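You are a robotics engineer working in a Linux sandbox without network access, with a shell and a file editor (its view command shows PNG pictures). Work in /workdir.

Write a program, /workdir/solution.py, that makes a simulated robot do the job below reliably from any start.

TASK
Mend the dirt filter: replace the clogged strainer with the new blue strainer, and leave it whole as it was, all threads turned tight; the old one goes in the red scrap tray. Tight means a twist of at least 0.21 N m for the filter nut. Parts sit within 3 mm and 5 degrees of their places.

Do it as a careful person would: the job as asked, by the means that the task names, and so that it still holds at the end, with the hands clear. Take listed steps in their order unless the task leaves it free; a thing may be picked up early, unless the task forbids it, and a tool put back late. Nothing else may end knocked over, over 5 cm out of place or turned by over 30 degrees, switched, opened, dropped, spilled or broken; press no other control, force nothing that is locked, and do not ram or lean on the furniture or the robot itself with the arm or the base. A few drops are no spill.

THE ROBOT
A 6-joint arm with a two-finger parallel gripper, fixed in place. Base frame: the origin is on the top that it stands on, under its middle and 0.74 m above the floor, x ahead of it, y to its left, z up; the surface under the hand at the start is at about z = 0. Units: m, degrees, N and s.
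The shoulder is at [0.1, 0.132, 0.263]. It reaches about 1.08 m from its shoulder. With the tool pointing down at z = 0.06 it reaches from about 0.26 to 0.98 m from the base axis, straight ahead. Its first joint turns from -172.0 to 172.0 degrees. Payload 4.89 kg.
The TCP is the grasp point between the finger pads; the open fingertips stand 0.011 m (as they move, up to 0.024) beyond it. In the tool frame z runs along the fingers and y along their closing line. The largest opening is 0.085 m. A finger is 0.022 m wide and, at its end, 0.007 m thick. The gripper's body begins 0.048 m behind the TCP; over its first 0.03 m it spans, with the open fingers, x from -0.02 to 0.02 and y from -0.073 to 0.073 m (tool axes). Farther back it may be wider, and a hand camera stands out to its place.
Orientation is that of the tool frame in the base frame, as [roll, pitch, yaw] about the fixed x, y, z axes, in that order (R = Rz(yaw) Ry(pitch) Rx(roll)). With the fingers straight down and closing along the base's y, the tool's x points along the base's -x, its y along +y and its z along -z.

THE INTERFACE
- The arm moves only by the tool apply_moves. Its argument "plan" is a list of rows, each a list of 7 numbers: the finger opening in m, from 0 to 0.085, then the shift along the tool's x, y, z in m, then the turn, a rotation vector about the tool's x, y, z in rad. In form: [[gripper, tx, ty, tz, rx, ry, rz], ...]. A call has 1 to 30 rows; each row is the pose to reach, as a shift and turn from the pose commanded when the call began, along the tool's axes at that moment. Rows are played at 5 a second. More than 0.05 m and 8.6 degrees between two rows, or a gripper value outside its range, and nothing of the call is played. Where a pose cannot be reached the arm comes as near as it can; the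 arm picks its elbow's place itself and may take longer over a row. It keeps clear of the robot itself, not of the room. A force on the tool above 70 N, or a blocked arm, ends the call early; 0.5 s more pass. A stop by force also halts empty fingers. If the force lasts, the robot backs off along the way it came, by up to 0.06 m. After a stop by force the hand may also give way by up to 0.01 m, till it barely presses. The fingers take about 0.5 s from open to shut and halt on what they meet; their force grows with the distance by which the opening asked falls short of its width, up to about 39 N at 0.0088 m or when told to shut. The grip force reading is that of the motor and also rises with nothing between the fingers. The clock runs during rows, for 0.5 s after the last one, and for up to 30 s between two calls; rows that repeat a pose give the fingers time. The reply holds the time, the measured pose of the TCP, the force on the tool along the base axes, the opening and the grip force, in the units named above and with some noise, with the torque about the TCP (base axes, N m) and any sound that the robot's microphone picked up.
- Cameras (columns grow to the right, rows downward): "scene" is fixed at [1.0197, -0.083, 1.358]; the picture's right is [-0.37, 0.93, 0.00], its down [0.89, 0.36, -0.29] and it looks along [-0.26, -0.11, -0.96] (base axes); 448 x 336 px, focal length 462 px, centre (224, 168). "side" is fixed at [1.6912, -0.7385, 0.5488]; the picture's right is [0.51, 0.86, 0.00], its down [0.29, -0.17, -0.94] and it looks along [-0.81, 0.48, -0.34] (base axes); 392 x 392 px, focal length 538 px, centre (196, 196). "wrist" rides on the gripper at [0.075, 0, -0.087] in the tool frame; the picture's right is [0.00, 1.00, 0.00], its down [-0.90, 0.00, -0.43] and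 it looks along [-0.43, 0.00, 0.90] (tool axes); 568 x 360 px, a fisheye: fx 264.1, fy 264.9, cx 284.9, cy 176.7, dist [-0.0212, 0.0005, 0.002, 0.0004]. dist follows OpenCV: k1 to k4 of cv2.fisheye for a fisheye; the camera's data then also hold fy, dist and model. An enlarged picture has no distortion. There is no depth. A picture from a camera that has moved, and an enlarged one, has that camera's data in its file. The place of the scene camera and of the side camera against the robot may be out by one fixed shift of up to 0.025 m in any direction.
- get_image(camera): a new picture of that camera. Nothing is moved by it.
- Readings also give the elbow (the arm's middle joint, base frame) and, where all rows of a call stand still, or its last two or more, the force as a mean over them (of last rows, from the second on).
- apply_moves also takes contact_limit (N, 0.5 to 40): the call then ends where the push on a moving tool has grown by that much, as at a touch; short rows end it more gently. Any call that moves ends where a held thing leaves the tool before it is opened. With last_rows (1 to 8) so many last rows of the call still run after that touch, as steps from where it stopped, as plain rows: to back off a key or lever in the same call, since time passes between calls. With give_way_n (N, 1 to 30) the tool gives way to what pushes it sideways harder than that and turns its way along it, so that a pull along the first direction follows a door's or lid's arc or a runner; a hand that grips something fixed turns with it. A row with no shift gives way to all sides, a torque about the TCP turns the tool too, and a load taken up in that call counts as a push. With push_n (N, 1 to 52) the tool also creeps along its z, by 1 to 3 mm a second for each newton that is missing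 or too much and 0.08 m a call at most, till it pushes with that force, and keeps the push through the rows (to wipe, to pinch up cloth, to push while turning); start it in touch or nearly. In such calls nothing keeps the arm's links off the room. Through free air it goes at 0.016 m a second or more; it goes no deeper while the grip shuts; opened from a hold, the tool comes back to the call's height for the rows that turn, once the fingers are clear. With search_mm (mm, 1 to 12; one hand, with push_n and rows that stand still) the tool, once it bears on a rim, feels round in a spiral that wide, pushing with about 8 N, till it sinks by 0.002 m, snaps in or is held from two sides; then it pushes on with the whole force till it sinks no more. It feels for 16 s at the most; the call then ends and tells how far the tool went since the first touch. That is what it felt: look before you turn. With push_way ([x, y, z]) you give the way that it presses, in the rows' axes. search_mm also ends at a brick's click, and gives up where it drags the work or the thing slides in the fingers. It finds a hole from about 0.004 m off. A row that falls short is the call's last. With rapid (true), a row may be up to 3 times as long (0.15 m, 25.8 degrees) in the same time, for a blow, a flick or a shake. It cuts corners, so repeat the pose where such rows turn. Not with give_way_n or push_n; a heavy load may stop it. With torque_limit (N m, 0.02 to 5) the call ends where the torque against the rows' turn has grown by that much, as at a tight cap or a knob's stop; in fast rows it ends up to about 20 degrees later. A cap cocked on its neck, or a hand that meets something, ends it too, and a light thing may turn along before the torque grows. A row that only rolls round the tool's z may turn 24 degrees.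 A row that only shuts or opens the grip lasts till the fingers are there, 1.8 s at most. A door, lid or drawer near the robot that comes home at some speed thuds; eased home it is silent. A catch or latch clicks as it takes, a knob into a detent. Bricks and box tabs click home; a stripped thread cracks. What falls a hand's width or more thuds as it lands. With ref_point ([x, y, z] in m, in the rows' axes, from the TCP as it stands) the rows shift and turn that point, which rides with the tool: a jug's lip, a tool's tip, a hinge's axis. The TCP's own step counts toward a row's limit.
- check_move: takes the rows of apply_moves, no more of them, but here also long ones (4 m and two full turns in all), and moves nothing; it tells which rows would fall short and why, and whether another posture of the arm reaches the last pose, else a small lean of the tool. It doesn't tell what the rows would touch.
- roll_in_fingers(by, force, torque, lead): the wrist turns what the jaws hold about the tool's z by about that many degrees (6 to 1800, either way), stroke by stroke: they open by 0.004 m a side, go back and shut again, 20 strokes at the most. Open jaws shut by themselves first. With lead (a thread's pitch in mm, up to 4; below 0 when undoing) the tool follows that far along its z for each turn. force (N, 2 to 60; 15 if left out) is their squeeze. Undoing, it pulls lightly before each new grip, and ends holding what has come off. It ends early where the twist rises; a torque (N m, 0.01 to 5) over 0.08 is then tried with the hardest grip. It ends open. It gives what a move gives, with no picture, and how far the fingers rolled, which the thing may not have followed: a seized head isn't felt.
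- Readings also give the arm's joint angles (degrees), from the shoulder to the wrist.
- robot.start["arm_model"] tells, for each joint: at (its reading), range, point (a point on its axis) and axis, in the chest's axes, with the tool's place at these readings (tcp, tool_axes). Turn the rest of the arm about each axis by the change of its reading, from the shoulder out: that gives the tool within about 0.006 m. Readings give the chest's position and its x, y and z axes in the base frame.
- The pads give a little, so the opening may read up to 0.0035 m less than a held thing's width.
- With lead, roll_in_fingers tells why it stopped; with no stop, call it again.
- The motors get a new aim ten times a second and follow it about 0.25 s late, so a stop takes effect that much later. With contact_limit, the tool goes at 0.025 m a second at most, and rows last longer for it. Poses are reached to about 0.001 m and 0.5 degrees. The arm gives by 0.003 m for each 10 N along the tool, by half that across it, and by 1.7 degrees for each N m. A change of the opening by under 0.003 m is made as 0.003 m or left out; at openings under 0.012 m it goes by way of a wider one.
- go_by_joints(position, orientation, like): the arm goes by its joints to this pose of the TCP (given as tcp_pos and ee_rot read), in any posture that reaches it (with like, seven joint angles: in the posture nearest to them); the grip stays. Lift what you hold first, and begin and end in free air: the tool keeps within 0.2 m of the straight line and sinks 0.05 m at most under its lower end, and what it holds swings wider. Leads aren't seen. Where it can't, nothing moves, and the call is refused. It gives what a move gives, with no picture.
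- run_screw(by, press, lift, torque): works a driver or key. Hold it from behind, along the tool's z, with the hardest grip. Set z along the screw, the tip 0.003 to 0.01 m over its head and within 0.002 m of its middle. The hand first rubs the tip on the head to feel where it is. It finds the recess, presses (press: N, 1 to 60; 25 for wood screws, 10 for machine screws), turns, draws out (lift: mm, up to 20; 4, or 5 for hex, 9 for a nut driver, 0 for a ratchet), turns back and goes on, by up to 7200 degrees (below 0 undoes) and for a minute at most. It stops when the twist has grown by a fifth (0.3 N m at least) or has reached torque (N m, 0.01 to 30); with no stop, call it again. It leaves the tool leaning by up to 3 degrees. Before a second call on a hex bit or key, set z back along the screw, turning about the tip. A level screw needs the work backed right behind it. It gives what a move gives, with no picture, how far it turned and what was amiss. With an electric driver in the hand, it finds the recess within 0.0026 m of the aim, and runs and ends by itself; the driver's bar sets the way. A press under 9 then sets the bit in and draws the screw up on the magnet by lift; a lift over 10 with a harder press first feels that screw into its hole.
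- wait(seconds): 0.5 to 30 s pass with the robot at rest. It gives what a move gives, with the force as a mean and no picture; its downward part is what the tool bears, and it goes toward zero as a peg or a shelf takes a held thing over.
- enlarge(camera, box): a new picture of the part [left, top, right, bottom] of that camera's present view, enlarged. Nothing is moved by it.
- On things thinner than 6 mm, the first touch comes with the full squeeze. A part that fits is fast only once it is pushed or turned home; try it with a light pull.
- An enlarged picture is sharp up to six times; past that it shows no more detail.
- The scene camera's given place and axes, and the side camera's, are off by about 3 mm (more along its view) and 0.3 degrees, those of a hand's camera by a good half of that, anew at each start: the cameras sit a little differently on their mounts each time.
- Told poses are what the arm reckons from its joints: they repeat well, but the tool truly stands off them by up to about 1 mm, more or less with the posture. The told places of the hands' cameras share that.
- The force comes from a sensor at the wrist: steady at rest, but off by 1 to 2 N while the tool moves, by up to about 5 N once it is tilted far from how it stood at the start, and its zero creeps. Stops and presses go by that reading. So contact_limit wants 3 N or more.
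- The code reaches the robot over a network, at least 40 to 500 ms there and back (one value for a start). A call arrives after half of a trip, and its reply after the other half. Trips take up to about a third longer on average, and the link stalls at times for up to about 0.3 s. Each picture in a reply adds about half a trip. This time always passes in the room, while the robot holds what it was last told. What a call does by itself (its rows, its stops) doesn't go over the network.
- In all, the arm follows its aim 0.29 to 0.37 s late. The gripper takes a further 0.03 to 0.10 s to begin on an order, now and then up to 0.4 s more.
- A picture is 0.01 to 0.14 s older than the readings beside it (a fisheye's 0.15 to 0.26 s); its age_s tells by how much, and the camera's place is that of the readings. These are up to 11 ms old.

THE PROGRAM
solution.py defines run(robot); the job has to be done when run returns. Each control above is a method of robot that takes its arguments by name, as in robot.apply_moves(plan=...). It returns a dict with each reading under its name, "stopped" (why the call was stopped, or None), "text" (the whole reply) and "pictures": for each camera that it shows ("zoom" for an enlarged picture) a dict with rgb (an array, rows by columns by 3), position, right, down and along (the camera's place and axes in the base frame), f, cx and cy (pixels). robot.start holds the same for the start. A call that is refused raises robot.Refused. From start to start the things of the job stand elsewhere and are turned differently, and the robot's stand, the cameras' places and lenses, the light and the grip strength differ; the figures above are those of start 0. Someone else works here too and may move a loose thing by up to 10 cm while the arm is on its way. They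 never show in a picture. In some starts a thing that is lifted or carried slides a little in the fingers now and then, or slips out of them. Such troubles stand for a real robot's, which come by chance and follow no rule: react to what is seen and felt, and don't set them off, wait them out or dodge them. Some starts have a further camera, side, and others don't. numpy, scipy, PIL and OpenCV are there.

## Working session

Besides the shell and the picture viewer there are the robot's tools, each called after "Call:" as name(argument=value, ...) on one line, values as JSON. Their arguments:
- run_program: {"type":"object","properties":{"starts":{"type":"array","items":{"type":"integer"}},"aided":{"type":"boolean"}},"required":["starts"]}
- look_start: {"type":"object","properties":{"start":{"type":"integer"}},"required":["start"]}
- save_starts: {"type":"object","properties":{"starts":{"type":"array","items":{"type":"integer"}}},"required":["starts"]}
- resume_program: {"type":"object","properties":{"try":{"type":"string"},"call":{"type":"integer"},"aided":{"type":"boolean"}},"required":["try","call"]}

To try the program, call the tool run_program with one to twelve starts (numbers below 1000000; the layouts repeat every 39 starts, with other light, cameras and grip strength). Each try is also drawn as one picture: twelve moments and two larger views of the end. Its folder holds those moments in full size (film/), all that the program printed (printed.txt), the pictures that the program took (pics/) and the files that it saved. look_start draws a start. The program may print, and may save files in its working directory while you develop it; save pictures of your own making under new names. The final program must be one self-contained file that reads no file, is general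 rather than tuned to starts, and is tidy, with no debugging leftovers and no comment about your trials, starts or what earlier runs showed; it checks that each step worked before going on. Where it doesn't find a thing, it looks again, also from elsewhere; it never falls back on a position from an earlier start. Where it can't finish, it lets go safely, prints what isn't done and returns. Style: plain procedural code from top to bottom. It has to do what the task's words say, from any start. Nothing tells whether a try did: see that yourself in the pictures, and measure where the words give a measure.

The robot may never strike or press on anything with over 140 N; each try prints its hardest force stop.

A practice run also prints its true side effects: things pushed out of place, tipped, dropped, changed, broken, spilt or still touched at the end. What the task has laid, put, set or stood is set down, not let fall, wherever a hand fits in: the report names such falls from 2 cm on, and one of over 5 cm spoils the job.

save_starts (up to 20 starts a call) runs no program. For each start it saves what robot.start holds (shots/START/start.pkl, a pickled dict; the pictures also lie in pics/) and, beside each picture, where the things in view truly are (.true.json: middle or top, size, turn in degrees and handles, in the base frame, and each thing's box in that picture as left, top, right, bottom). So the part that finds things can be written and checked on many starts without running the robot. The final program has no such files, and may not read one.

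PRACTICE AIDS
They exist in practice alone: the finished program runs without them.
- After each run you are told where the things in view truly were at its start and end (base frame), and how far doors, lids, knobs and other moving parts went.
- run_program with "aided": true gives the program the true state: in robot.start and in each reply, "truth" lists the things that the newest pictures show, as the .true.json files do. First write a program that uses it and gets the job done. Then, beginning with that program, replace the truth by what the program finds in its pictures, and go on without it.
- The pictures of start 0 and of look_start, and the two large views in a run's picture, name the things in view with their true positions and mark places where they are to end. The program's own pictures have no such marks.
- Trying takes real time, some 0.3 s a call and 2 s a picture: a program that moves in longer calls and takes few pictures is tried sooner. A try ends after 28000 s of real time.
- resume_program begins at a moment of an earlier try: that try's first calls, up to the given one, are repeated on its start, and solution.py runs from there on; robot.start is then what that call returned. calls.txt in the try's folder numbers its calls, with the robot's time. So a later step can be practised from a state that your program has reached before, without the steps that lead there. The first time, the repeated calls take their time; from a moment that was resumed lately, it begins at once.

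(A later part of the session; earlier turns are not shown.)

```bash
cd /workdir && cat dev/p3_motion.py dev/p4_find.py
```

```text
# ---------------------------------------------------------------- moving

def note(bot, reply):
    """Keep the readings of a reply."""
    bot.reply = reply
    bot.tcp = np.array(reply["tcp_pos"], float)
    bot.axes = Rotation.from_euler("xyz", reply["ee_rot"], degrees=True).as_matrix()
    bot.roll = reply["joint angles"][-1]


def pointing_down(yaw, lean=0.0):
    """Tool axes with the fingers down, the camera towards yaw and the wrist leaning away from it (rad)."""
    return Rotation.from_euler("xyz", [np.pi, -lean, yaw]).as_matrix()


def yaw_of(axes):
    return np.arctan2(axes[0, 1], -axes[1, 1])


def inward_yaw(place):
    """The yaw that has the camera on the robot's side of a place."""
    return np.arctan2(place[1], place[0]) + np.pi


def within_reach(bot, place, z):
    """The point at height z nearest to a place that the TCP reaches with the hand down."""
    radius = max(distance(place, bot.column), 1e-6)
    allowed = np.clip(radius, 0.3 if z > 0.25 else 0.1, 0.91 - 0.6 * z ** 2)
    return point(bot.column + (place[:2] - bot.column) * allowed / radius, z)


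def play(bot, rows, **limits):
    """Play rows and tell whether the call was stopped. A part lost on the way is a mishap."""
    aim = bot.aim + bot.aim_axes @ rows[-1][1:4]
    aim_axes = bot.aim_axes @ Rotation.from_rotvec(rows[-1][4:]).as_matrix()
    note(bot, bot.robot.apply_moves(plan=[[float(x) for x in row] for row in rows], **limits))
    bot.gap = rows[-1][0]
    # Rows count from the commanded pose, so that is kept, and drawn towards the measured one.
    miss, skew = bot.tcp - aim, Rotation.from_matrix(bot.axes @ aim_axes.T).as_rotvec()
    share = 1.0 if bot.reply["stopped"] or np.linalg.norm(miss) > 0.003 or np.linalg.norm(skew) > 0.03 else 0.25
    bot.aim, bot.aim_axes = aim + share * miss, Rotation.from_rotvec(share * skew).as_matrix() @ aim_axes
    if bot.held and bot.reply["finger_gap"] < bot.gap + 0.0015:
        name, bot.held = bot.held, None
        bot.places[name] = point(bot.tcp, 0.0)
        raise Mishap(f"the {name} slipped out of the fingers")
    return bool(bot.reply["stopped"])


def way_to(bot, target, axes):
    """The shift and turn, along the tool's axes, from the commanded pose to another."""
    return np.append(bot.aim_axes.T @ (target - bot.aim), Rotation.from_matrix(bot.aim_axes.T @ axes).as_rotvec())


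def can_reach(bot, target, axes):
    """Whether the arm gets from here to over a pose and down to it."""
    plan = [[bot.gap, *map(float, way_to(bot, place, axes))] for place in (point(target, TRAVEL_Z), target)]
    return "would fall short" not in bot.robot.check_move(plan=plan)["text"]


def move(bot, target, axes=None, gap=None, step=0.04, contact=None):
    """Move the TCP along a straight line. With contact (N), tell whether it touched on the way."""
    axes = bot.aim_axes if axes is None else axes
    gap = bot.gap if gap is None else gap
    limits = {"contact_limit": contact} if contact else {}
    for _ in range(6):  # a long way takes several calls
        way = way_to(bot, target, axes)
        count = int(max(np.linalg.norm(way[:3]) / step, np.degrees(np.linalg.norm(way[3:])) / 8.3)) + 1
        if play(bot, [[gap, *way * k / count] for k in range(1, min(count, 30) + 1)], **limits):
            if contact:
                return True
            raise Mishap("a move was stopped: " + bot.reply["stopped"])
        if count <= 30:
            break
    return False


def rise(bot, z):
    if bot.tcp[2] < z - 0.002:
        move(bot, point(bot.aim, z), step=0.03)


def swing_round(bot, target, axes, z):
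    """Go to a pose by way of a wide arc, where the elbow clears the robot's stand, and come in at height z."""
    arc = [point(bot.column + 0.55 * unit(place[:2] - bot.column), max(bot.tcp[2], z))
           for place in np.linspace(bot.tcp, target, 3)]
    for place in (*arc, point(arc[-1], z), point(target, z), target):
        move(bot, place, axes)


def travel(bot, target, axes, gap=None):
    """Go over the filter and the parts to a pose in free air. To a high one, the arm comes as near as it can."""
    overhang = bot.tcp[2] - held_foot(bot)[2] + 0.012 if bot.held else 0.0
    clear_z = max(TRAVEL_Z, STUD_TOP + overhang)
    far = distance(bot.tcp, target) > 0.01
    if far:
        rise(bot, clear_z)
    face(bot, yaw_of(axes) - inward_yaw(target) + inward_yaw(bot.tcp))
    if far and target[2] < bot.tcp[2] - 0.005:
        move(bot, within_reach(bot, target, bot.tcp[2]), axes, gap)
    move(bot, target, axes, gap)
    high = target[2] > 0.28
    if distance(bot.tcp, target) > (0.12 if high else 0.01) and distance(bot.tcp, bot.column) < 0.55:
        swing_round(bot, target, axes, max(clear_z, target[2]))
    if not high and np.linalg.norm(bot.tcp - target) > 0.01:
        raise Mishap("the arm does not get to its place")


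def fly(bot, place):
    """Go high over a place, where the hand passes over everything; empty fingers open."""
    if bot.tcp[2] < SEARCH_Z - 0.01:
        move(bot, within_reach(bot, bot.tcp, SEARCH_Z))
    travel(bot, within_reach(bot, place, SEARCH_Z), pointing_down(inward_yaw(place)), None if bot.held else 0.085)


def roll_rows(gap, degrees, start=(0, 0, 0), shift=(0, 0, 0), pivot=(0, 0, 0), pace=23.5):
    """Rows that roll the tool about the line through pivot while it shifts on from start."""
    count = int(abs(degrees) / pace) + 1
    rows = []
    for share in np.arange(1, count + 1) / count:
        turn = np.radians(degrees) * share * UP
        swing = pivot - Rotation.from_rotvec(turn).apply(pivot)
        rows.append([gap, *(start + share * np.array(shift) + swing), *turn])
    return rows


def roll_to(bot, roll):
    """Roll the hand in free air till its last joint reads roll."""
    if bot.axes[2, 2] > -0.99:
        move(bot, bot.aim, pointing_down(yaw_of(bot.axes)))
    if play(bot, roll_rows(bot.gap, roll - bot.roll)):
        raise Mishap("a roll of the hand was stopped: " + bot.reply["stopped"])


def face(bot, yaw):
    """Roll the hand to a yaw that lies far off, the way round that keeps its last joint in range."""
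    roll = (bot.roll - np.degrees(yaw - yaw_of(bot.aim_axes)) + 180) % 360 - 180
    if abs(roll - bot.roll) > 40:
        roll_to(bot, np.clip(roll, -STROKE_END, STROKE_END))


def set_jaws(bot, gap):
    play(bot, [[gap, 0, 0, 0, 0, 0, 0]])


def close_on(bot, name, width=None):
    """Grip a part and check by the opening that it is between the pads."""
    part = PARTS[name]
    width, opening = width or part.width, bot.gap
    set_jaws(bot, width - part.squeeze)
    if abs(bot.reply["finger_gap"] - width) > 0.003:
        set_jaws(bot, max(opening, width + 0.012))
        raise Mishap(f"the fingers did not close on the {name}")
    bot.held = name
    axis = bot.aim_axes.T @ UP
    bot.grasp = SimpleNamespace(top=(part.height - part.hold) * axis, axis=axis)


def let_go(bot):
    """Open the fingers round the held part, and keep where it was left."""
    name = bot.held
    bot.places[name] = held_foot(bot)
    bot.held = None
    set_jaws(bot, min(bot.gap + 0.022, 0.085))


def held_foot(bot):
    """The middle of the held part's foot in the base frame."""
    return bot.tcp + bot.axes @ (bot.grasp.top - PARTS[bot.held].height * bot.grasp.axis)


def pose_for(bot, foot, yaw):
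    """The TCP's place and axes that have the held part upright with its foot at foot."""
    axes = pointing_down(yaw)
    axes = Rotation.align_vectors([UP], [axes @ bot.grasp.axis])[0].as_matrix() @ axes
    return foot - axes @ (bot.grasp.top - PARTS[bot.held].height * bot.grasp.axis), axes


# ---------------------------------------------------------------- finding things

def wide_look(bot):
    note(bot, bot.robot.wait(seconds=0.5))  # the picture is older than the readings beside it
    return remounted(bot.robot.get_image(camera="wrist")["pictures"]["wrist"], bot.mount)


def close_look(bot, middle, half):
    """An enlarged wrist picture of what lies within half of a point."""
    note(bot, bot.robot.wait(seconds=0.5))
    lens = bot.lens
    right, down, along = (bot.axes @ camera_axes(lens)).T
    cam = dict(lens, position=bot.tcp + bot.axes @ lens["position"], right=right, down=down, along=along)
    u, v = project(cam, middle + half * np.array([[1, 0, 0], [-1, 0, 0], [0, 1, 0], [0, -1, 0], [0, 0, -0.5]]))
    rows, columns = lens["rgb"].shape[:2]
    side = int(np.clip(1.1 * max(np.ptp(u), np.ptp(v)), 60, rows - 40))
    left = int(np.clip((u.min() + u.max() - side) / 2, 0, columns - side))
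    top = int(np.clip((v.min() + v.max() - side) / 2, 0, rows - side))
    reply = bot.robot.enlarge(camera="wrist", box=[left, top, left + side, top + side])
    return remounted(reply["pictures"]["zoom"], bot.mount)


def see_part(bot, name, foot, spread=0.008, rises=(0.0,), on_stud=False):
    """Look closely for an upright part with its foot near foot; gives its foot, or None."""
    part = PARTS[name]
    top = foot + part.height * UP
    fit = measure_ring(part, close_look(bot, top, part.rim + spread + 0.004), top, spread, rises, on_stud)
    return fit.top - part.height * UP if fit and fit.quality > 0.73 else None


def read_scene(cam):
    """Rough places of the mat, the filter, the scrap tray and the blue strainer, where they show."""
    cell = 0.004
    seen = {}
    rgb, places = top_view(cam, np.zeros(3), 1.15, cell)
    mats = blobs(cv2.medianBlur(coloured(rgb, "mat").astype(np.uint8), 5))
    if not mats:
        return seen
    mat = hull(mats[0])
    seen["mat"] = places[mat].mean(axis=0)
    off_mat = depth_inside(~mat, cell)
    near_mat = off_mat < 0.3

    def at_height(mask, z):
        sight = places[mask].mean(axis=0) - cam["position"]
        return cam["position"] + sight * (1 - z / cam["position"][2])

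    brass = coloured(rgb, "yellow") & (depth_inside(mat, cell) > 0.02)
    if brass.sum() * cell ** 2 > 0.0003:
        seen["filter"] = at_height(brass, 0.07)
    reds = blobs(coloured(rgb, "red") & near_mat)
    if reds and reds[0].sum() * cell ** 2 > 0.004:
        seen["scrap tray"] = at_height(hull(reds[0]), 0.015)
    white = cv2.blur(coloured(rgb, "white").astype(np.float32), (21, 21))
    bluish = coloured(rgb, "blue") & near_mat & (off_mat > 0.012)
    blues = [blob for blob in blobs(cv2.dilate(bluish.astype(np.uint8), None))
             if 0.001 < blob.sum() * cell ** 2 < 0.003 and white[blob].mean() > 0.25]
    if blues:
        best = max(blues, key=lambda blob: blob.sum() * white[blob].mean())
        seen["blue strainer"] = at_height(best, 0.045)
    return seen


def hint(bot, thing):
    """Where the scene camera has seen a thing, or sees it now; None if it does not."""
    if thing not in bot.hints:
        bot.hints = {**read_scene(bot.robot.get_image(camera="scene")["pictures"]["scene"]), **bot.hints}
    return bot.hints[thing] + bot.scene_shift if thing in bot.hints else None


def viewpoints(first, middle, radius):
    """Places to look from: the likeliest one, if there is one, then a ring round middle."""
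    ring = [middle[:2] + radius * heading(inward_yaw(middle) + k * np.pi / 3) for k in range(6)]
    return ([] if first is None else [first]) + ring


def look_down_from(bot, place):
    fly(bot, place)
    return wide_look(bot)


def spot_upright(bot, name, cam, around):
    """Look closer at what may be an upright part in a wide picture; gives its foot, or None."""
    part = PARTS[name]
    for top in ring_candidates(part, cam, around + part.height * UP, 0.22, 4):
        foot = see_part(bot, name, top - part.height * UP, 0.012, (0.0, 0.008))
        if foot is not None and abs(foot[2] - around[2]) < 0.016:
            return foot
    return None


def find_filter(bot):
    """Find the nut on the filter, first in the scene picture and then from above."""
    bot.hints = read_scene(bot.robot.start["pictures"]["scene"])
    middle = bot.hints.get("mat", bot.tcp)
    for place in viewpoints(bot.hints.get("filter", middle), middle, 0.2):
        foot = spot_upright(bot, "nut", look_down_from(bot, place), point(place, PARTS["nut"].seat))
        if foot is not None:
            break
    else:
        raise Unfinished("the filter was not found")
    bot.stud = foot[:2]
    bot.yaw = inward_yaw(foot)
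    if "filter" in bot.hints and distance(foot, bot.hints["filter"]) < 0.05:
        bot.scene_shift = point(foot - bot.hints["filter"], 0.0)


def calibrate(bot):
    """See the nut from several sides, and solve for the stud's place and the camera's true mount."""
    nut = PARTS["nut"]
    top_z = nut.seat + nut.height
    glare = 1.006  # the bright nut looks that much larger against the dark bowl
    views = []
    for z, roll in ((0.27, None), (0.175, None), (0.175, -110.0), (0.175, 70.0), (0.175, STROKE_END)):
        if roll is None:
            travel(bot, point(bot.stud, z), pointing_down(bot.yaw), gap=0.07)
        else:
            roll_to(bot, roll)
        top = point(bot.stud, top_z)
        cam = close_look(bot, top, nut.rim + 0.012)
        fit = measure_ring(nut, cam, top, 0.01, (0.0, 0.004, -0.004))
        if fit:
            views.append((cam, glare * camera_axes(cam).T @ (fit.top - cam["position"])))
    if len(views) < 4:
        raise Mishap("the nut was not seen well enough")

    def misses(q):
        out = [q[:3] / 0.002, q[3:6] / 0.0035, [(q[8] - top_z) / 0.0005]]
        for cam, seen in views:
            cam = remounted(cam, q[:6])
            miss = camera_axes(cam).T @ (q[6:] - cam["position"]) - seen
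            range_ = np.linalg.norm(seen)
            along = miss @ seen / range_
            out += [(miss - along * seen / range_) / 0.00015, [along / (0.03 * range_ ** 2)]]
        return np.concatenate(out)

    result = least_squares(misses, [0, 0, 0, 0, 0, 0, *bot.stud, top_z], x_scale=0.001, loss="soft_l1")
    if np.abs(result.fun[7:]).max() > 6:
        raise Mishap("the views of the nut do not agree")
    bot.mount += result.x[:6]
    bot.stud = result.x[6:8]
    for name in ("nut", "seal collar", "bowl", "ring magnet", "clogged strainer"):
        bot.places[name] = point(bot.stud, PARTS[name].seat)


def survey(bot):
    """Take pictures of the bench as it is, against which a part that goes astray will show."""
    inward, left = heading(bot.yaw), heading(bot.yaw - np.pi / 2)
    places = [bot.stud + offset for offset in (0.2 * -inward, 0.15 * left, 0.12 * inward)]
    return [(place, look_down_from(bot, place)) for place in places]


def free_spot(bot):
    """A place on the mat near the filter, with room round it."""
    cell = 0.003
    away = -heading(bot.yaw)
    left = heading(bot.yaw - np.pi / 2)
    for offset in (0.05 * away, 0.1 * left, 0.18 * away):
        travel(bot, within_reach(bot, bot.stud + offset, 0.3), pointing_down(bot.yaw), gap=0.085)
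        rgb, places = top_view(wide_look(bot), point(bot.stud, 0.0), 0.45, cell)
        room = depth_inside(cv2.medianBlur(coloured(rgb, "mat").astype(np.uint8), 5), cell)
        for place in bot.places.values():
            room = np.minimum(room, np.linalg.norm(places[..., :2] - place[:2], axis=2) - 0.02)
        offsets = places[..., :2] - bot.stud
        from_filter = np.linalg.norm(offsets, axis=2)
        radius = np.linalg.norm(places[..., :2] - bot.column, axis=2)
        usable = (from_filter > 0.16) & (radius > 0.3) & (radius < 0.82)
        # The forearm passes on the right of the hand, so the left is the roomier side.
        cost = from_filter - 0.85 * offsets @ left + 8 * np.maximum(0.075 - room, 0)
        cost[~usable | (room < 0.055)] = np.inf
        if np.isfinite(cost.min()):
            return places[np.unravel_index(cost.argmin(), cost.shape)]
    raise Unfinished("there is no free place on the mat")


def see_scrap_tray(cam, around):
    """A point well inside the scrap tray, if a wrist picture shows the tray; else None."""
    cell = 0.002
    rgb, places = top_view(cam, point(around, 0.02), 0.3, cell)
    reds = blobs(coloured(rgb, "red"))
    if not reds or reds[0].sum() * cell ** 2 < 0.005:
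        return None
    room = depth_inside(hull(reds[0]), cell)
    if room.max() < 0.04:
        return None
    return point(places[room > room.max() - 0.01].mean(axis=0), 0.004)


def find_scrap_tray(bot):
    """Look for the scrap tray from above, first where the scene camera has it."""
    first = hint(bot, "scrap tray")
    for place in viewpoints(first, bot.hints.get("mat", bot.stud), 0.3):
        seen = see_scrap_tray(look_down_from(bot, place), place)
        if seen is not None:
            return seen
    raise Unfinished("the scrap tray was not found")


def is_seated(bot, name):
    """Whether a part sits in its place on the stud, as seen from above it."""
    part = PARTS[name]
    travel(bot, point(bot.stud, 0.175), pointing_down(yaw_of(bot.aim_axes)), gap=part.width + 0.02)
    foot = see_part(bot, name, point(bot.stud, part.seat), on_stud=name != "nut")
    return foot is not None and distance(foot, bot.stud) < 0.002 and abs(foot[2] - part.seat) < 0.0025


def grip_axes(bot, name, foot):
    """Tool axes for gripping an upright part: straight down, or leaning where the arm would meet its stand."""
    target = foot + (PARTS[name].hold - 0.01) * UP
    if can_reach(bot, target, pointing_down(bot.yaw)):
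        return pointing_down(bot.yaw)
    travel(bot, point(bot.stud, TRAVEL_Z), pointing_down(bot.yaw))
    for lean in np.radians([0, 12, 24, 36, 45]):
        for turn in np.radians([60, 30, 0, 90, -30]):
            axes = pointing_down(inward_yaw(foot) + turn, lean)
            if can_reach(bot, target, axes):
                return axes
    raise Unfinished(f"the {name} is out of reach")


def is_on_stud(bot, place):
    return distance(place, bot.stud) < 0.01


def nearest_other(bot, name, place):
    """How far a place is from the nearest of the other parts."""
    return min(distance(place, other_place) for other, other_place in bot.places.items() if other != name)


def is_crowded(bot, name, place):
    """Whether the filter or another part is too near a place for the usual grip."""
    return not is_on_stud(bot, place) and (distance(place, bot.stud) < NEAR_FILTER
                                           or nearest_other(bot, name, place) < 0.06)


def see_in_place(bot, name):
    """The foot of a part, if it stands upright and free at its last known place; else None."""
    part = PARTS[name]
    foot = bot.places[name]
    if is_on_stud(bot, foot):
        travel(bot, point(bot.stud, 0.175), pointing_down(bot.yaw), gap=part.width + 0.024)
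        rises = np.arange(0, part.meets - part.seat + 0.004, 0.006)
        return see_part(bot, name, point(bot.stud, part.seat), 0.008, rises, on_stud=True)
    if is_crowded(bot, name, foot):
        return None
    look_z = max(0.105, foot[2] + part.height + 0.05)
    travel(bot, point(foot, look_z), grip_axes(bot, name, foot), gap=part.width + 0.024)
    foot = see_part(bot, name, foot, 0.012, (0.0, 0.005))
    return foot if foot is not None and -0.004 < foot[2] < 0.008 else None  # a nut on its head seems sunk


def see_body(bot, name, around, least):
    """Look from three sides at what may be a part in any pose; gives its middle and axis, or None."""
    part = PARTS[name]
    cams = []
    for side in (0.0, 0.15, -0.15):
        fly(bot, around[:2] + side * heading(inward_yaw(around) + np.pi / 2))
        cams.append(close_look(bot, around, 0.06))
        body = fit_body(part, cams, around)
        if body.quality < least + (0.0 if part.height > 0.04 else 0.12) + (0.0 if side else 0.08):
            return None
    lowest = body.middle[2] + farthest(part, body.axis, -UP)[2]
    if distance(body.middle, bot.stud) < 0.06:  # the filter head itself can pass for a part
        return body if lowest > part.seat - 0.008 or abs(lowest) < 0.004 or body.quality > 0.8 else None
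    return body if -0.012 < lowest < 0.02 and nearest_other(bot, name, body.middle) > 0.018 else None


def standing(part, foot):
    return SimpleNamespace(middle=foot + part.height / 2 * UP, axis=UP)


def likely_places(bot, name):
    """Where a part may have got to: what is new since the survey, one picture after another, and the stud."""
    part = PARTS[name]
    others = np.array([standing(PARTS[other], foot).middle for other, foot in bot.places.items() if other != name])
    doubtful = []
    for place, before in sorted(bot.survey, key=lambda view: distance(view[0], bot.places[name])):
        cam = look_down_from(bot, place)
        eye = cam["position"]
        for patch in new_patches(part, cam, before)[:5]:
            if np.linalg.norm(np.cross(others - eye, unit(patch - eye)), axis=1).min() > 0.04:
                yield patch
            else:  # another part stands in that line of sight
                doubtful.append(patch)
    yield standing(part, point(bot.stud, part.seat)).middle
    yield from doubtful


def search(bot, name):
    """Look from above for a part that stands or has fallen; gives its middle and axis."""
    last = bot.places.get(name)
    if last is not None:
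        for least in (0.6, 0.48):  # it may still be rolling the first time, or lie half hidden
            examined = []
            for around in likely_places(bot, name):
                if all(np.linalg.norm(around - other) > 0.02 for other in examined):
                    examined.append(around)
                    body = see_body(bot, name, around, least)
                    if body:
                        return body
    for place in viewpoints(hint(bot, name) if last is None else last, bot.stud, 0.27):
        foot = spot_upright(bot, name, look_down_from(bot, place), point(place, 0.0))
        if foot is not None:
            return standing(PARTS[name], foot)
    raise Unfinished(f"the {name} was not found")


def check_grasp(bot):
    """Measure how the held part lies in the hand, and tell whether that is squarely enough."""
    part = PARTS[bot.held]
    top = bot.tcp + bot.axes @ bot.grasp.top
    fit = measure_ring(part, close_look(bot, top, part.rim + 0.012), top, 0.008,
                       (0.0, -0.004, -0.008, -0.012, 0.004), may_lean=bot.axes[2, 2] < -0.87)
    if fit is None:
        return False
    top, axis = bot.axes.T @ (fit.top - bot.tcp), bot.axes.T @ fit.axis
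    lean = np.degrees(np.linalg.norm(axis - bot.grasp.axis))
    bot.grasp = SimpleNamespace(top=top, axis=axis if lean > 1.5 else bot.grasp.axis)
    sunk = -top @ axis - (part.hold - part.height)
    aside = np.linalg.norm(np.cross(top, axis))
    return lean < 3 and aside < 0.003 and sunk < 0.25 * part.height
```

```bash
cd /workdir && cat dev/p5_job.py
```

```text
# ---------------------------------------------------------------- handling parts

def pick_up(bot, name, foot):
    """Come down on a part that stands under the hand, on the stud or elsewhere, and grip it."""
    part = PARTS[name]
    move(bot, foot + max(part.height + 0.03, part.hold + 0.012) * UP)
    try:
        if move(bot, foot + part.hold * UP, step=0.005, contact=6):
            raise Mishap(f"the fingers met something on their way down to the {name}")
        close_on(bot, name)
    except Mishap:
        rise(bot, TRAVEL_Z)
        if not is_on_stud(bot, foot) and distance(locate(bot, name), foot) < 0.003:  # it needs another grip
            bot.failed_grips.append(bot.aim_axes)
            set_right(bot, name, standing(part, foot), False)
        raise


def carry(bot, foot):
    """Lift the held part clear of the stud and take it over a place, still at that height."""
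    yaw = yaw_of(bot.aim_axes)
    top_of_way = STUD_TOP + 0.012
    if held_foot(bot)[2] < top_of_way - 0.002:
        move(bot, bot.aim + (top_of_way - held_foot(bot)[2]) * UP, step=0.025)
    elif held_foot(bot)[2] > top_of_way + 0.05:
        move(bot, within_reach(bot, foot, bot.tcp[2]), step=0.03)
    move(bot, *pose_for(bot, point(foot, top_of_way), yaw), step=0.03)


def set_down(bot, foot):
    """Lower the held part till it stands, and let go of it."""
    yaw = yaw_of(bot.aim_axes)
    check_grasp(bot)
    move(bot, *pose_for(bot, foot + 0.01 * UP, yaw), step=0.03)
    if not move(bot, *pose_for(bot, foot - 0.008 * UP, yaw), step=0.004, contact=4):
        raise Mishap(f"the {bot.held} found nothing to stand on")
    let_go(bot)


def put_aside(bot, name):
    """Stand the held part on its place on the mat, and see that it stands there."""
    carry(bot, bot.spots[name])
    set_down(bot, bot.spots[name])
    locate(bot, name)


def is_scrapped(bot, name):
    """Whether a part stands well inside the scrap tray, as seen from above it."""
    foot = locate(bot, name)
    rise(bot, TRAVEL_Z + 0.02)
    tray = see_scrap_tray(wide_look(bot), foot)
    return tray is not None and distance(foot, tray) < 0.04


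def put_in_scrap(bot, name):
    """Stand the held part in the scrap tray, and see that it is there."""
    for _ in range(4):
        carry(bot, within_reach(bot, bot.scrap, 0.2))
        seen = see_scrap_tray(wide_look(bot), bot.tcp)
        bot.scrap = find_scrap_tray(bot) if seen is None else seen
        if seen is not None and distance(seen, bot.tcp) < 0.05:
            break
    else:
        raise Mishap("the hand did not get over the scrap tray")
    set_down(bot, within_reach(bot, seen, seen[2]))
    if not is_scrapped(bot, name):
        raise Mishap(f"the {name} is not in the scrap tray")


def present_to_stud(bot, name, roll=None):
    """Bring the held part squarely over the stud, to just above where its close fit begins."""
    part = PARTS[name]
    carry(bot, bot.stud)
    if roll is not None:
        roll_to(bot, roll)
    yaw = yaw_of(bot.aim_axes)
    if not check_grasp(bot):
        carry(bot, bot.spots[name])
        set_down(bot, bot.spots[name])
        raise Mishap(f"the {name} did not lie squarely in the fingers")
    if move(bot, *pose_for(bot, point(bot.stud, part.meets + 0.004), yaw), step=0.005, contact=6):
        raise Mishap(f"the {name} met something on its way down")
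    return yaw


def put_on_stud(bot, name):
    """Slide the held part down the stud to its seat, let go, and see that it sits there."""
    part = PARTS[name]
    yaw = present_to_stud(bot, name)
    for _ in range(5):
        move(bot, *pose_for(bot, point(bot.stud, part.seat - 0.006), yaw), step=0.004, contact=6)
        if held_foot(bot)[2] < part.seat + 0.002:
            break
        # It has caught on an edge: circle a little under a light press.
        circle = [point(0.0007 * heading(k * np.pi / 4), -0.0015) for k in range(9)] + [-0.0015 * UP]
        play(bot, [[bot.gap, *bot.aim_axes.T @ shift, 0, 0, 0] for shift in circle])
    else:
        raise Mishap(f"the {name} does not come home")
    let_go(bot)
    if not is_seated(bot, name):
        raise Mishap(f"the {name} does not sit in its place")


def back_off(bot):
    """After a mishap, go straight up into free air."""
    try:
        rise(bot, TRAVEL_Z + 0.02)
    except (Mishap, bot.robot.Refused) as mishap:
        print(mishap)


def retry(bot, step, *args):
    """Do a step, starting it anew after each mishap."""
    for _ in range(8):
        try:
            return step(bot, *args)
        except Mishap as mishap:
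            print(f"{mishap}; trying again")
            back_off(bot)
    raise Unfinished("a step kept failing")


def transfer(bot, name, deliver):
    """Find a part and pick it up, unless the hand has it already, and deliver it."""
    if bot.held != name:
        foot = locate(bot, name)
        if deliver is put_aside and has_room(bot, name, foot):
            return  # it has slipped, and can wait where it stands
        if deliver is not put_aside and not is_on_stud(bot, foot):
            bot.spots[name] = foot  # it can be put back there
        if name == "nut" and is_on_stud(bot, foot):
            undo_nut(bot)  # it has slipped onto the stud, and may have caught the thread
        else:
            pick_up(bot, name, foot)
    deliver(bot, name)


# ---------------------------------------------------------------- the nut

def reach_round_nut(bot, roll, z):
    """With the fingers open round the nut, roll the hand to roll and centre it on the stud."""
    if abs(roll - bot.roll) > 2:
        roll_to(bot, roll)
    if distance(bot.aim, bot.stud) > 0.0004 or abs(bot.aim[2] - z) > 0.0007 or bot.aim_axes[2, 2] > -0.99997:
        move(bot, point(bot.stud, z), pointing_down(yaw_of(bot.aim_axes)), step=0.01)


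def stroke(bot, degrees, press, gap, pivot=(0, 0, 0), pace=23.5, **limits):
    """Turn the nut with the jaws at gap, following its lead and pressing (m, down) on top of it."""
    lead = PITCH * degrees / 360
    rows = roll_rows(gap, degrees, shift=(0, 0, lead + press), pivot=pivot, pace=pace)
    return play(bot, [[gap, 0, 0, 0, 0, 0, 0]] * (gap != bot.gap) + rows + [rows[-1]] * 2, **limits)


def release_nut(bot, press):
    """Take the press off the nut and open the fingers round it."""
    bot.held = None
    play(bot, [[gap, 0, 0, -press, 0, 0, 0] for gap in (bot.gap, PARTS["nut"].width + 0.012)])


def undo_nut(bot):
    """Unscrew the nut stroke by stroke, pulling lightly, and end holding it."""
    nut = PARTS["nut"]
    pull = 0.002
    z = bot.places["nut"][2] + nut.hold
    travel(bot, point(bot.stud, z + 0.025), pointing_down(yaw_of(bot.aim_axes)), gap=nut.width + 0.014)
    if move(bot, point(bot.stud, z), step=0.005, contact=6):
        raise Mishap("the fingers met something on their way down to the nut")
    for count in range(14):
        reach_round_nut(bot, STROKE_END, z)
        before = bot.tcp[2]
        if stroke(bot, -STROKE_END - bot.roll, -pull, nut.width - (0.012 if count == 0 else nut.squeeze)):
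            release_nut(bot, 0.0)
            raise Mishap("a stroke on the nut was stopped")
        if bot.reply["finger_gap"] < nut.width - 0.003:
            raise Mishap("the nut is not between the fingers")
        risen = bot.tcp[2] - before
        if risen > PITCH * 2 * STROKE_END / 360 + pull / 2:
            if not move(bot, bot.aim + 0.008 * UP, step=0.003, contact=5):
                break
            release_nut(bot, 0.0)
        else:
            release_nut(bot, -pull)
        z += min(risen, PITCH)
        bot.places["nut"] = point(bot.stud, z - nut.hold)
    else:
        raise Unfinished("the nut does not come off")
    bot.on_thread = False
    close_on(bot, "nut")
    move(bot, bot.aim + 0.012 * UP)
    face(bot, bot.yaw)


def take_nut_off(bot):
    if bot.on_thread:
        if bot.places["nut"][2] == PARTS["nut"].seat and not is_seated(bot, "nut"):  # the filter has been moved
            find_filter(bot)
            calibrate(bot)
        undo_nut(bot)
    transfer(bot, "nut", put_aside)


def start_nut(bot, name):
    """Set the held nut on the stud and turn it till a light pull shows that the thread has taken."""
    yaw = present_to_stud(bot, name, -STROKE_END)
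    touched = move(bot, *pose_for(bot, point(bot.stud, STUD_TOP - 0.007), yaw), step=0.003, contact=4)
    if not touched or held_foot(bot)[2] < STUD_TOP - 0.005:
        raise Mishap("the nut did not meet the stud")
    pivot = point(bot.grasp.top, 0.0)
    if stroke(bot, STROKE_END - bot.roll, 0.0015, bot.gap, pivot, torque_limit=0.15):
        stroke(bot, -STROKE_END - bot.roll, 0.0, bot.gap, pivot)
        raise Mishap("the nut binds on the first turn")
    before = bot.tcp[2]
    play(bot, [[bot.gap, 0, 0, -0.004 * share, 0, 0, 0] for share in (0.5, 1, 1)])
    if bot.tcp[2] - before > 0.0015:
        raise Mishap("the thread did not take")
    bot.places[name] = point(bot.stud, held_foot(bot)[2])
    release_nut(bot, -0.0025)
    bot.on_thread = True


def tighten_nut(bot):
    """Run the nut down in long strokes, then turn it tight in small steps."""
    nut = PARTS["nut"]
    press = 0.001
    z = bot.places["nut"][2] + nut.hold
    for _ in range(14):
        reach_round_nut(bot, -STROKE_END, z)
        before = bot.tcp[2]
        near_home = z - nut.hold - nut.seat < 0.002
        snug = stroke(bot, 240 if near_home else STROKE_END - bot.roll, press, nut.width - nut.squeeze,
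                      pace=9 if near_home else 23.5, torque_limit=0.12)
        z += bot.tcp[2] - before
        bot.places["nut"] = point(bot.stud, z - nut.hold)
        snug = snug or bot.reply["torque"][2] > 0.14
        release_nut(bot, 0.0 if snug else press)
        if snug and turn_tight(bot, z):
            return
    raise Unfinished("the nut does not come tight")


def turn_tight(bot, z):
    """Turn the nut by small steps in the hardest grip; tell whether it has come tight."""
    reach_round_nut(bot, min(bot.roll, 70.0), z)
    zero = bot.reply["torque"][2]
    set_jaws(bot, 0.0)
    degrees, readings, greatest = 3.0, [0.0], 0.0
    for _ in range(30):
        play(bot, roll_rows(0.0, degrees, shift=(0, 0, PITCH * degrees / 360)))
        readings.append(bot.reply["torque"][2] - zero)
        felt = np.mean(readings[-2:])  # a single reading jitters
        greatest = max(greatest, felt)
        riding_over = felt < greatest - 0.15  # the twist falls off as the pads pass a rib of the knurl
        if greatest > (TIGHT if riding_over else FULL_TWIST):
            break
    release_nut(bot, 0.0)
    return greatest > TIGHT


def put_nut_on(bot):
    if not bot.on_thread:
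        transfer(bot, "nut", start_nut)
    tighten_nut(bot)
    rise(bot, 0.175)
    if not is_seated(bot, "nut"):
        raise Unfinished("the nut is tight but does not sit in its place")


# ---------------------------------------------------------------- the job

def begin(robot):
    """The record of what is known of the robot and the parts."""
    bot = SimpleNamespace(robot=robot, gap=0.085, held=None, grasp=None, mount=np.zeros(6), stud=None, yaw=None,
                          on_thread=True, hints={}, scene_shift=np.zeros(3), places={}, spots={}, scrap=None,
                          survey=[], failed_grips=[])
    note(bot, robot.start)
    bot.aim, bot.aim_axes = bot.tcp, bot.axes
    bot.column = np.add(robot.start["chest position"], robot.start["arm_model"]["point"][0])[:2]
    cam = robot.start["pictures"]["wrist"]
    bot.lens = dict(cam, position=bot.axes.T @ (cam["position"] - bot.tcp),
                    **{way: bot.axes.T @ cam[way] for way in ("right", "down", "along")})
    return bot


def give_up(bot):
    """Stand a held part somewhere safe and lift the hand clear."""
    try:
        if bot.held:
            spot = bot.spots[bot.held]
            carry(bot, spot)
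            set_down(bot, spot)
    except (Mishap, bot.robot.Refused) as mishap:
        print(mishap)
    back_off(bot)


def run(robot):
    bot = begin(robot)
    doing = "finding the filter"
    try:
        retry(bot, find_filter)
        retry(bot, calibrate)
        bot.survey = retry(bot, survey)

        doing = "taking off the nut"
        bot.spots["nut"] = retry(bot, free_spot)
        retry(bot, take_nut_off)
        for name in ("seal collar", "bowl", "ring magnet"):
            doing = f"taking off the {name}"
            bot.spots[name] = retry(bot, free_spot)
            retry(bot, transfer, name, put_aside)

        doing = "scrapping the clogged strainer"
        bot.scrap = bot.spots["clogged strainer"] = retry(bot, find_scrap_tray)
        retry(bot, transfer, "clogged strainer", put_in_scrap)

        for name in ("blue strainer", "ring magnet", "bowl", "seal collar"):
            doing = f"putting on the {name}"
            retry(bot, transfer, name, put_on_stud)
        doing = "putting on the nut"
        retry(bot, put_nut_on)

        doing = "checking the scrap tray"
        if not retry(bot, is_scrapped, "clogged strainer"):
            retry(bot, transfer, "clogged strainer", put_in_scrap)
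        fly(bot, bot.stud)
        print("Done: the blue strainer is in, the nut is tight and the clogged strainer is in the scrap tray.")
    except (Unfinished, Mishap, robot.Refused) as trouble:
        print(f"Not done: {doing}, and all that comes after it ({trouble}).")
        give_up(bot)
```

```bash
cd /workdir && cat dev/p1_model.py dev/p4b_fallen.py; cat dev/wrap.py; cat dev/build.sh
```

```text
"""Replace the clogged strainer of the dirt filter and put the filter together again.

From the bottom up, the stud of the filter head carries the strainer, the ring magnet, the
bowl, the seal collar and the nut. The parts come off one by one and wait on the mat, the
clogged strainer goes in the scrap tray, and the stack is rebuilt on the blue strainer.
Lengths are in m and heights count from the bench top.
"""
from types import SimpleNamespace

import cv2
import numpy as np
from scipy.ndimage import gaussian_filter1d, map_coordinates
from scipy.optimize import least_squares
from scipy.spatial.transform import Rotation

UP = np.array([0.0, 0.0, 1.0])
STUD_TOP = 0.132
PITCH = 0.00125
TIGHT = 0.30            # N m that count as tight, well over the 0.21 asked for
FULL_TWIST = 0.38       # N m at which the tightening ends
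STROKE_END = 160.0      # degrees of the last joint, either way
SEARCH_Z = 0.36         # the hand passes over the leaflet
TRAVEL_Z = 0.19         # the empty hand passes over the filter
NEAR_FILTER = 0.13      # within this of the stud the hand cannot come down freely
LEANS = np.radians([-30, -15, 0, 15, 30, 45, 55])  # at these the camera and the wrist stay off the bench

# hole, rim: radii of the top face, whose rim is bevelled. skirt: depth of the lower outline.
# seat: height of the foot in the filter. meets: height of the foot where the close fit begins.
# hold: height of the TCP over the foot in a grip. squeeze: how far the jaws aim under the width.
# profile: radius and height of the corners. reversible: both ends look alike.
# colour: that of the top face. tint: that of any side, in shade too.
STRAINER = dict(
    hole=0.01245, rim=0.01786, bevel=0.0006, skirt=None, height=0.046, width=0.035,
    seat=0.046, meets=0.053, hold=0.048, squeeze=0.005,
    profile=[(0.018, 0.0), (0.018, 0.046)], reversible=True)
PARTS = {
    "nut": SimpleNamespace(
        hole=0.0042, rim=0.0153, bevel=0.0005, skirt=None, height=0.016, width=0.031,
        seat=0.123, meets=STUD_TOP, hold=0.0255, squeeze=0.0065,
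        profile=[(0.0075, 0.0), (0.0155, 0.0068), (0.0155, 0.015)], reversible=False,
        colour="brass", tint="dark brass"),
    "seal collar": SimpleNamespace(
        hole=0.00454, rim=0.01246, bevel=0.0006, skirt=0.0084, height=0.009, width=0.025,
        seat=0.114, meets=STUD_TOP, hold=0.0255, squeeze=0.0065,
        profile=[(0.0124, 0.0002), (0.0124, 0.0088)], reversible=True,
        colour="green", tint="green"),
    "bowl": SimpleNamespace(
        hole=0.00454, rim=0.0261, bevel=0.00257, skirt=None, height=0.068, width=0.0545,
        seat=0.046, meets=0.068, hold=0.062, squeeze=0.0065,
        profile=[(0.0275, 0.0), (0.0275, 0.061), (0.0261, 0.0654), (0.02, 0.0675)], reversible=False,
        colour="black", tint="black"),
    "ring magnet": SimpleNamespace(
        hole=0.00454, rim=0.01795, bevel=0.0006, skirt=0.0114, height=0.012, width=0.035,
        seat=0.092, meets=STUD_TOP, hold=0.0265, squeeze=0.0065,
        profile=[(0.018, 0.0002), (0.018, 0.0118)], reversible=True,
        colour="red", tint="dark red"),
    "clogged strainer": SimpleNamespace(**STRAINER, colour="brown", tint="dark brown"),
    "blue strainer": SimpleNamespace(**STRAINER, colour="blue", tint="blue"),
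}

# Hue (degrees), saturation and value, each from .. to.
COLOURS = {
    "mat": ((208, 242), (0.21, 0.72), (0.15, 1.0)),
    "brass": ((30, 80), (0.10, 0.90), (0.36, 1.0)),
    "dark brass": ((22, 85), (0.18, 1.0), (0.05, 1.0)),
    "yellow": ((35, 70), (0.45, 1.0), (0.35, 1.0)),
    "green": ((100, 170), (0.27, 1.0), (0.10, 1.0)),
    "black": ((0, 360), (0.0, 0.42), (0.0, 0.58)),
    "red": ((345, 375), (0.40, 1.0), (0.18, 1.0)),
    "dark red": ((335, 375), (0.40, 1.0), (0.08, 1.0)),
    "brown": ((10, 52), (0.18, 0.85), (0.08, 0.80)),
    "dark brown": ((0, 55), (0.15, 0.90), (0.05, 0.80)),
    "blue": ((205, 240), (0.27, 1.0), (0.15, 1.0)),
    "white": ((0, 360), (0.0, 0.20), (0.62, 1.0)),
}


class Mishap(Exception):
    """A step did not work and may be tried again."""


class Unfinished(Exception):
    """The job cannot be finished."""


# ---------------------------------------------------------------- fallen parts

def in_the_clear(bot, points, place):
    """The share of the points that a survey picture shows against the mat, or against ground like that at place."""
    clear = np.zeros(len(points), bool)
    for _, cam in bot.survey:
        pixels = np.float32(project(cam, np.vstack([point(place, 0.0), points])[None]))
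        rgb = cv2.remap(cam["rgb"], *pixels, cv2.INTER_LINEAR)
        ground, behind = rgb[0, 0].astype(float), rgb[0, 1:]
        clear |= coloured(rgb, "mat")[0, 1:] | (np.abs(behind - ground).max(axis=1) < 0.2 * ground.max() - 8)
    return clear.mean()


def has_room(bot, name, place):
    """Whether the hand can lean every way at a place."""
    ring = np.array([point(place[:2] + 0.08 * heading(k * np.pi / 12), 0.0) for k in range(24)])
    return (distance(place, bot.stud) > 0.15 and nearest_other(bot, name, place) > 0.08
            and 0.35 < distance(place, bot.column) < 0.75 and in_the_clear(bot, ring, place) > 0.9)


def hand_points(target, axes, gap):
    """Points all over the fingers, their links, the gripper's body and the camera."""
    boxes = [((-0.011, gap / 2, -0.02), (0.011, gap / 2 + 0.008, 0.022)),
             ((-0.02, gap / 2, -0.08), (0.02, 0.065, -0.025)),
             ((-0.04, 0, -0.16), (0.04, 0.04, -0.05)),
             ((0.05, 0, -0.11), (0.1, 0.03, -0.07))]
    grid = np.mgrid[0:1:5j, 0:1:5j, 0:1:5j].reshape(3, -1).T
    half = np.vstack([low + grid * np.subtract(high, low) for low, high in boxes])
    return target + np.vstack([half, half * [1, -1, 1]]) @ axes.T


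def wrist_points(target, axes):
    """The middles of the wrist's joints; the forearm comes from the robot on the hand's right."""
    right = point(heading(inward_yaw(target) + np.pi / 2), 0.0)
    return target + np.cumsum([-0.242 * axes[:, 2], 0.1 * unit(np.cross(axes[:, 2], right)), 0.127 * right], axis=0)


def awkwardness(bot, name, target, axes, gap):
    """A cost for a pose of the hand at a part: it grows where the hand would meet something or leans badly."""
    posts = [(bot.stud, 0.034, PARTS["bowl"].seat), (bot.stud, 0.004, STUD_TOP)] + [
        (place, PARTS[other].width / 2, place[2] + PARTS[other].height)
        for other, place in bot.places.items() if other != name]
    depth = max(
        margin + np.minimum(radius - np.linalg.norm(points[:, :2] - place[:2], axis=1), top - points[:, 2]).max()
        for points, margin in ((hand_points(target, axes, gap), 0.006), (wrist_points(target, axes), 0.07))
        for place, radius, top in posts)
    wrist = -axes[:2, 2]  # it leans best outward and to the left, away from the forearm
    lean, amiss = np.linalg.norm(wrist), 1 - unit(wrist) @ heading(inward_yaw(target) - 0.75 * np.pi)
    turn = 1 - np.cos(yaw_of(axes) - yaw_of(bot.aim_axes))
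    return (300 * max(depth, 0) + 0.1 * lean * (1 + amiss) + 10 * max(lean - 0.55, 0) * max(amiss - 0.3, 0)
            + 0.1 * turn)


def unsteadiness(part, axis, lean):
    """A cost for setting a part down at a lean of the hand, with its axis given in the tool's frame.

    Upright is best, then on its side, then on its head; in between it would topple.
    """
    tilt = np.degrees(np.arccos(np.clip((pointing_down(0.0, lean) @ axis)[2], -1, 1)))
    tilt = min(tilt, 180 - tilt) if part.reversible else tilt
    return np.interp(tilt, [0, 20, 35, 70, 80, 100, 110, 160, 170], [0, 0.2, 4, 4, 1, 1, 4, 4, 2])


def cheapest(bot, options):
    """The cheapest of the options for a pose that the arm can reach."""
    for option in sorted(options, key=lambda option: option.cost)[:25]:
        if can_reach(bot, option.target, option.axes):
            return option
    raise Unfinished("a fallen part is out of reach")


def is_flat(body):
    return abs(body.axis[2]) > 0.75


def grip_body(bot, name, body, roomy):
    """Grip a part in any pose, across its round side or else by its ends, so that it can be turned upright."""
    part = PARTS[name]
    middle = point(body.middle, max(body.middle[2], -farthest(part, body.axis, -UP)[2]))
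    fly(bot, middle)
    options = []
    for turn in np.radians(np.arange(0, 360, 30 if is_flat(body) else 90)):
        for lean in LEANS:
            axes = pointing_down(np.arctan2(body.axis[1], body.axis[0]) + turn, lean)
            axis = axes.T @ body.axis
            width = part.height if abs(axis[1]) > 0.7 else part.width
            gap = min(1.3 * width + 0.013, 0.085)
            target = middle - 0.013 * axes[:, 2]
            cost = (awkwardness(bot, name, target, axes, gap) + min(unsteadiness(part, axis, end) for end in LEANS)
                    + sum(3 for failed in bot.failed_grips if np.abs(failed - axes).max() < 0.4))
            if not roomy:
                points = hand_points(target, axes, gap)
                cost += sum(weight * (1 - in_the_clear(bot, points[points[:, 2] < target[2] + z], middle))
                            for z, weight in ((0.01, 8), (0.1, 4)))
            options.append(SimpleNamespace(cost=cost, target=target, axes=axes, width=width, gap=gap))
    grip = cheapest(bot, options)
    bot.failed_grips.append(grip.axes)
    travel(bot, point(grip.target, TRAVEL_Z + 0.02), grip.axes, grip.gap)
    if move(bot, grip.target, step=0.005, contact=5):
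        if bot.tcp[2] > grip.target[2] + 0.013:
            raise Mishap(f"the hand met something on its way down to the {name}")
        move(bot, bot.aim + 0.002 * UP)  # the fingertips come off the bench
    close_on(bot, name, grip.width)
    bot.failed_grips.clear()
    top = middle + part.height / 2 * body.axis
    bot.grasp = SimpleNamespace(top=bot.axes.T @ (top - bot.tcp), axis=bot.axes.T @ body.axis)


def turn_over_spot(bot, name, spot):
    """Take the held part to just over a spot, turned as near to upright as it can be set down."""
    part = PARTS[name]
    middle = bot.grasp.top - part.height / 2 * bot.grasp.axis
    if move(bot, bot.aim + 0.04 * UP, step=0.005, contact=15):
        raise Mishap(f"the {name} is caught")
    if distance(bot.tcp, spot) > 0.03:
        if distance(bot.tcp, bot.hints.get("mat", bot.stud)) > 0.35:
            fly(bot, spot)
        travel(bot, point(spot, 0.1), pointing_down(inward_yaw(spot)))
    options = []
    for turn in np.radians(np.arange(-120, 121, 30)):
        for lean in LEANS:
            axes = pointing_down(inward_yaw(spot) + turn, lean)
            target = spot - axes @ middle + max(-farthest(part, axes @ bot.grasp.axis, -UP)[2], 0.016) * UP
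            cost = awkwardness(bot, name, target, axes, bot.gap + 0.022) + unsteadiness(part, bot.grasp.axis, lean)
            options.append(SimpleNamespace(cost=cost, target=target, axes=axes))
    pose = cheapest(bot, options)
    face(bot, yaw_of(pose.axes))
    move(bot, pose.target + 0.03 * UP, pose.axes, step=0.015)


def set_right(bot, name, body, roomy):
    """Turn a part towards upright: where it is, if that place is roomy, and else on a free spot."""
    spot = point(body.middle, 0.0) if roomy else free_spot(bot)
    grip_body(bot, name, body, roomy)
    try:
        turn_over_spot(bot, name, spot)
    finally:
        if bot.held:
            middle = bot.grasp.top - PARTS[name].height / 2 * bot.grasp.axis
            move(bot, point(bot.aim, 0.0), step=0.004, contact=5)
            let_go(bot)
            bot.places[name] = point(bot.tcp + bot.axes @ middle, 0.0)
    rise(bot, TRAVEL_Z)


def locate(bot, name):
    """The foot of a part, measured from close above it. One that has moved is sought, and stood up if need be."""
    part = PARTS[name]
    for _ in range(10):
        last = bot.places.get(name)
        foot = None if last is None else see_in_place(bot, name)
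        if foot is not None:
            bot.places[name] = foot
            return foot
        body = search(bot, name)
        bot.places[name] = point(body.middle, 0.0)
        crowded = is_crowded(bot, name, body.middle)
        if is_flat(body):
            if not crowded and (last is None or distance(body.middle, last) > 0.008):
                continue
            on_its_head = not (crowded or part.reversible or is_on_stud(bot, body.middle))
            body.axis = -UP if on_its_head else UP  # from close above it was not upright
        set_right(bot, name, body, has_room(bot, name, body.middle))
    raise Unfinished(f"the {name} could not be stood up")




# ================= development logging (not part of the final program)
import functools as _ft, pickle as _pk, traceback as _tb
np.set_printoptions(precision=4, suppress=True, linewidth=220)
_LOG = []; _REC = []; _REPLAY = None; _HOOKS = {}
def _say(s):
    _LOG.append(s)
def _pack(r):
    if isinstance(r, Exception): return ('refused', str(r))
    return dict(r, pictures={k: dict(c, rgb=cv2.imencode('.png', c['rgb'])[1]) for k, c in r.get('pictures', {}).items()})
def _unpack(r):
    return dict(r, pictures={k: dict(c, rgb=cv2.imdecode(c['rgb'], 1)) for k, c in r['pictures'].items()})
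class _Proxy:
    def __init__(self, robot):
        self._r = robot; self.start = robot.start; self.Refused = robot.Refused; self.n = 0; self.truth = {}; self.old = []
        if _REPLAY:
            self.old = _pk.load(open(_REPLAY[0], 'rb'))[:_REPLAY[1] + 1]
            self.start = _unpack(self.old[0][1])
        _REC.append(('start', _pack(self.start)))
    def __getattr__(self, k):
        f = getattr(self._r, k)
        def call(**kw):
            if self.n + 1 < len(self.old):
                name, r = self.old[self.n + 1]
                assert name == k, (self.n + 1, name, k)
                r = _unpack(r)
            else:
                try:
                    r = f(**kw)
                except self._r.Refused as e:
                    _say(f'REFUSED {k} {e}'); raise
            self.n += 1
            _REC.append((k, _pack(r)))
            if k == 'check_move':
                _say(f"  #{self.n} check {r['text']}")
            elif k in ('enlarge', 'get_image'):
                tr = [(t['name'], t.get('centre', t.get('top')), t.get('tilt')) for t in r.get('truth', [])]
                ch = [t for t in tr if self.truth.get(t[0]) != t]; self.truth.update({t[0]: t for t in tr})
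                _say(f"  #{self.n} {k} {kw} {ch or ''}")
            else:
                ex = [l for l in r['text'].split('\n') if l.split(':')[0] not in ('time','tcp_pos','ee_rot','contact_force','torque','finger_gap','finger_force','joint angles','elbow','chest position','chest axes','mean force') and not l.startswith('joints allow')]
                if k != 'wait': _say(f"  #{self.n} t={r['time']} n={len(kw.get('plan', []))} p={r['tcp_pos']} r={r['ee_rot']} j7={r['joint angles'][-1]} F={r.get('mean force', r['contact_force'])} Tz={r['torque'][2]} g={r['finger_gap']} ff={r['finger_force']} {ex or ''}")
            return r
        return call
def _trace(name):
    f = globals()[name]
    @_ft.wraps(f)
    def g(bot, *a, **k):
        args = [x.__name__ if callable(x) else x for x in a if isinstance(x, (str, np.ndarray, float)) or callable(x)]
        _say(f'> {name} {args}')
        try:
            r = f(bot, *a, **k)
        except Exception as e:
            _say(f'! {name}: {type(e).__name__} {e}'); raise
        extra = {'check_grasp': lambda: vars(bot.grasp), 'calibrate': lambda: (bot.mount*1000, bot.places['nut'])}.get(name, str)()
        if r is not None or extra: _say(f'< {name} {r} {extra}')
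        return r
    globals()[name] = g
for _n in _TRACED:
    if _n in globals(): _trace(_n)
_mr = measure_ring
def measure_ring(*a, **k):
    r = _mr(*a, **k); _say(f'    ring {None if r is None else (r.top, np.round(np.degrees(r.axis[:2]),1), round(r.quality,2))}'); return r
_print = print
def print(*a):
    _say('PRINT ' + ' '.join(map(str, a))); _print(*a)
_run = run
def run(robot):
    try:
        _run(_Proxy(robot))
    except Exception:
        _say(_tb.format_exc()); raise
    finally:
        open('log.txt', 'w').write('\n'.join(_LOG) + '\n')
        _pk.dump(_REC, open('replies.pkl', 'wb'))
#!/bin/bash
cd /workdir/dev
cat p1_model.py p2_vision.py p3_motion.py p4_find.py p4b_fallen.py p5_job.py > ../solution.py
if [ "$1" = dev ]; then
  echo "_TRACED = 'find_filter calibrate free_spot find_scrap_tray is_seated locate search see_body see_in_place spot_upright is_scrapped set_right grip_body turn_over_spot cheapest has_room hint check_grasp pick_up carry set_down put_aside put_in_scrap present_to_stud put_on_stud undo_nut start_nut tighten_nut turn_tight twist back_off give_up'.split()" >> ../solution.py
  cat wrap.py >> ../solution.py
  [ -n "$2" ] && cat $2 >> ../solution.py
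fi
python3 -m py_compile ../solution.py && wc -l ../solution.py; rm -rf ../__pycache__
```

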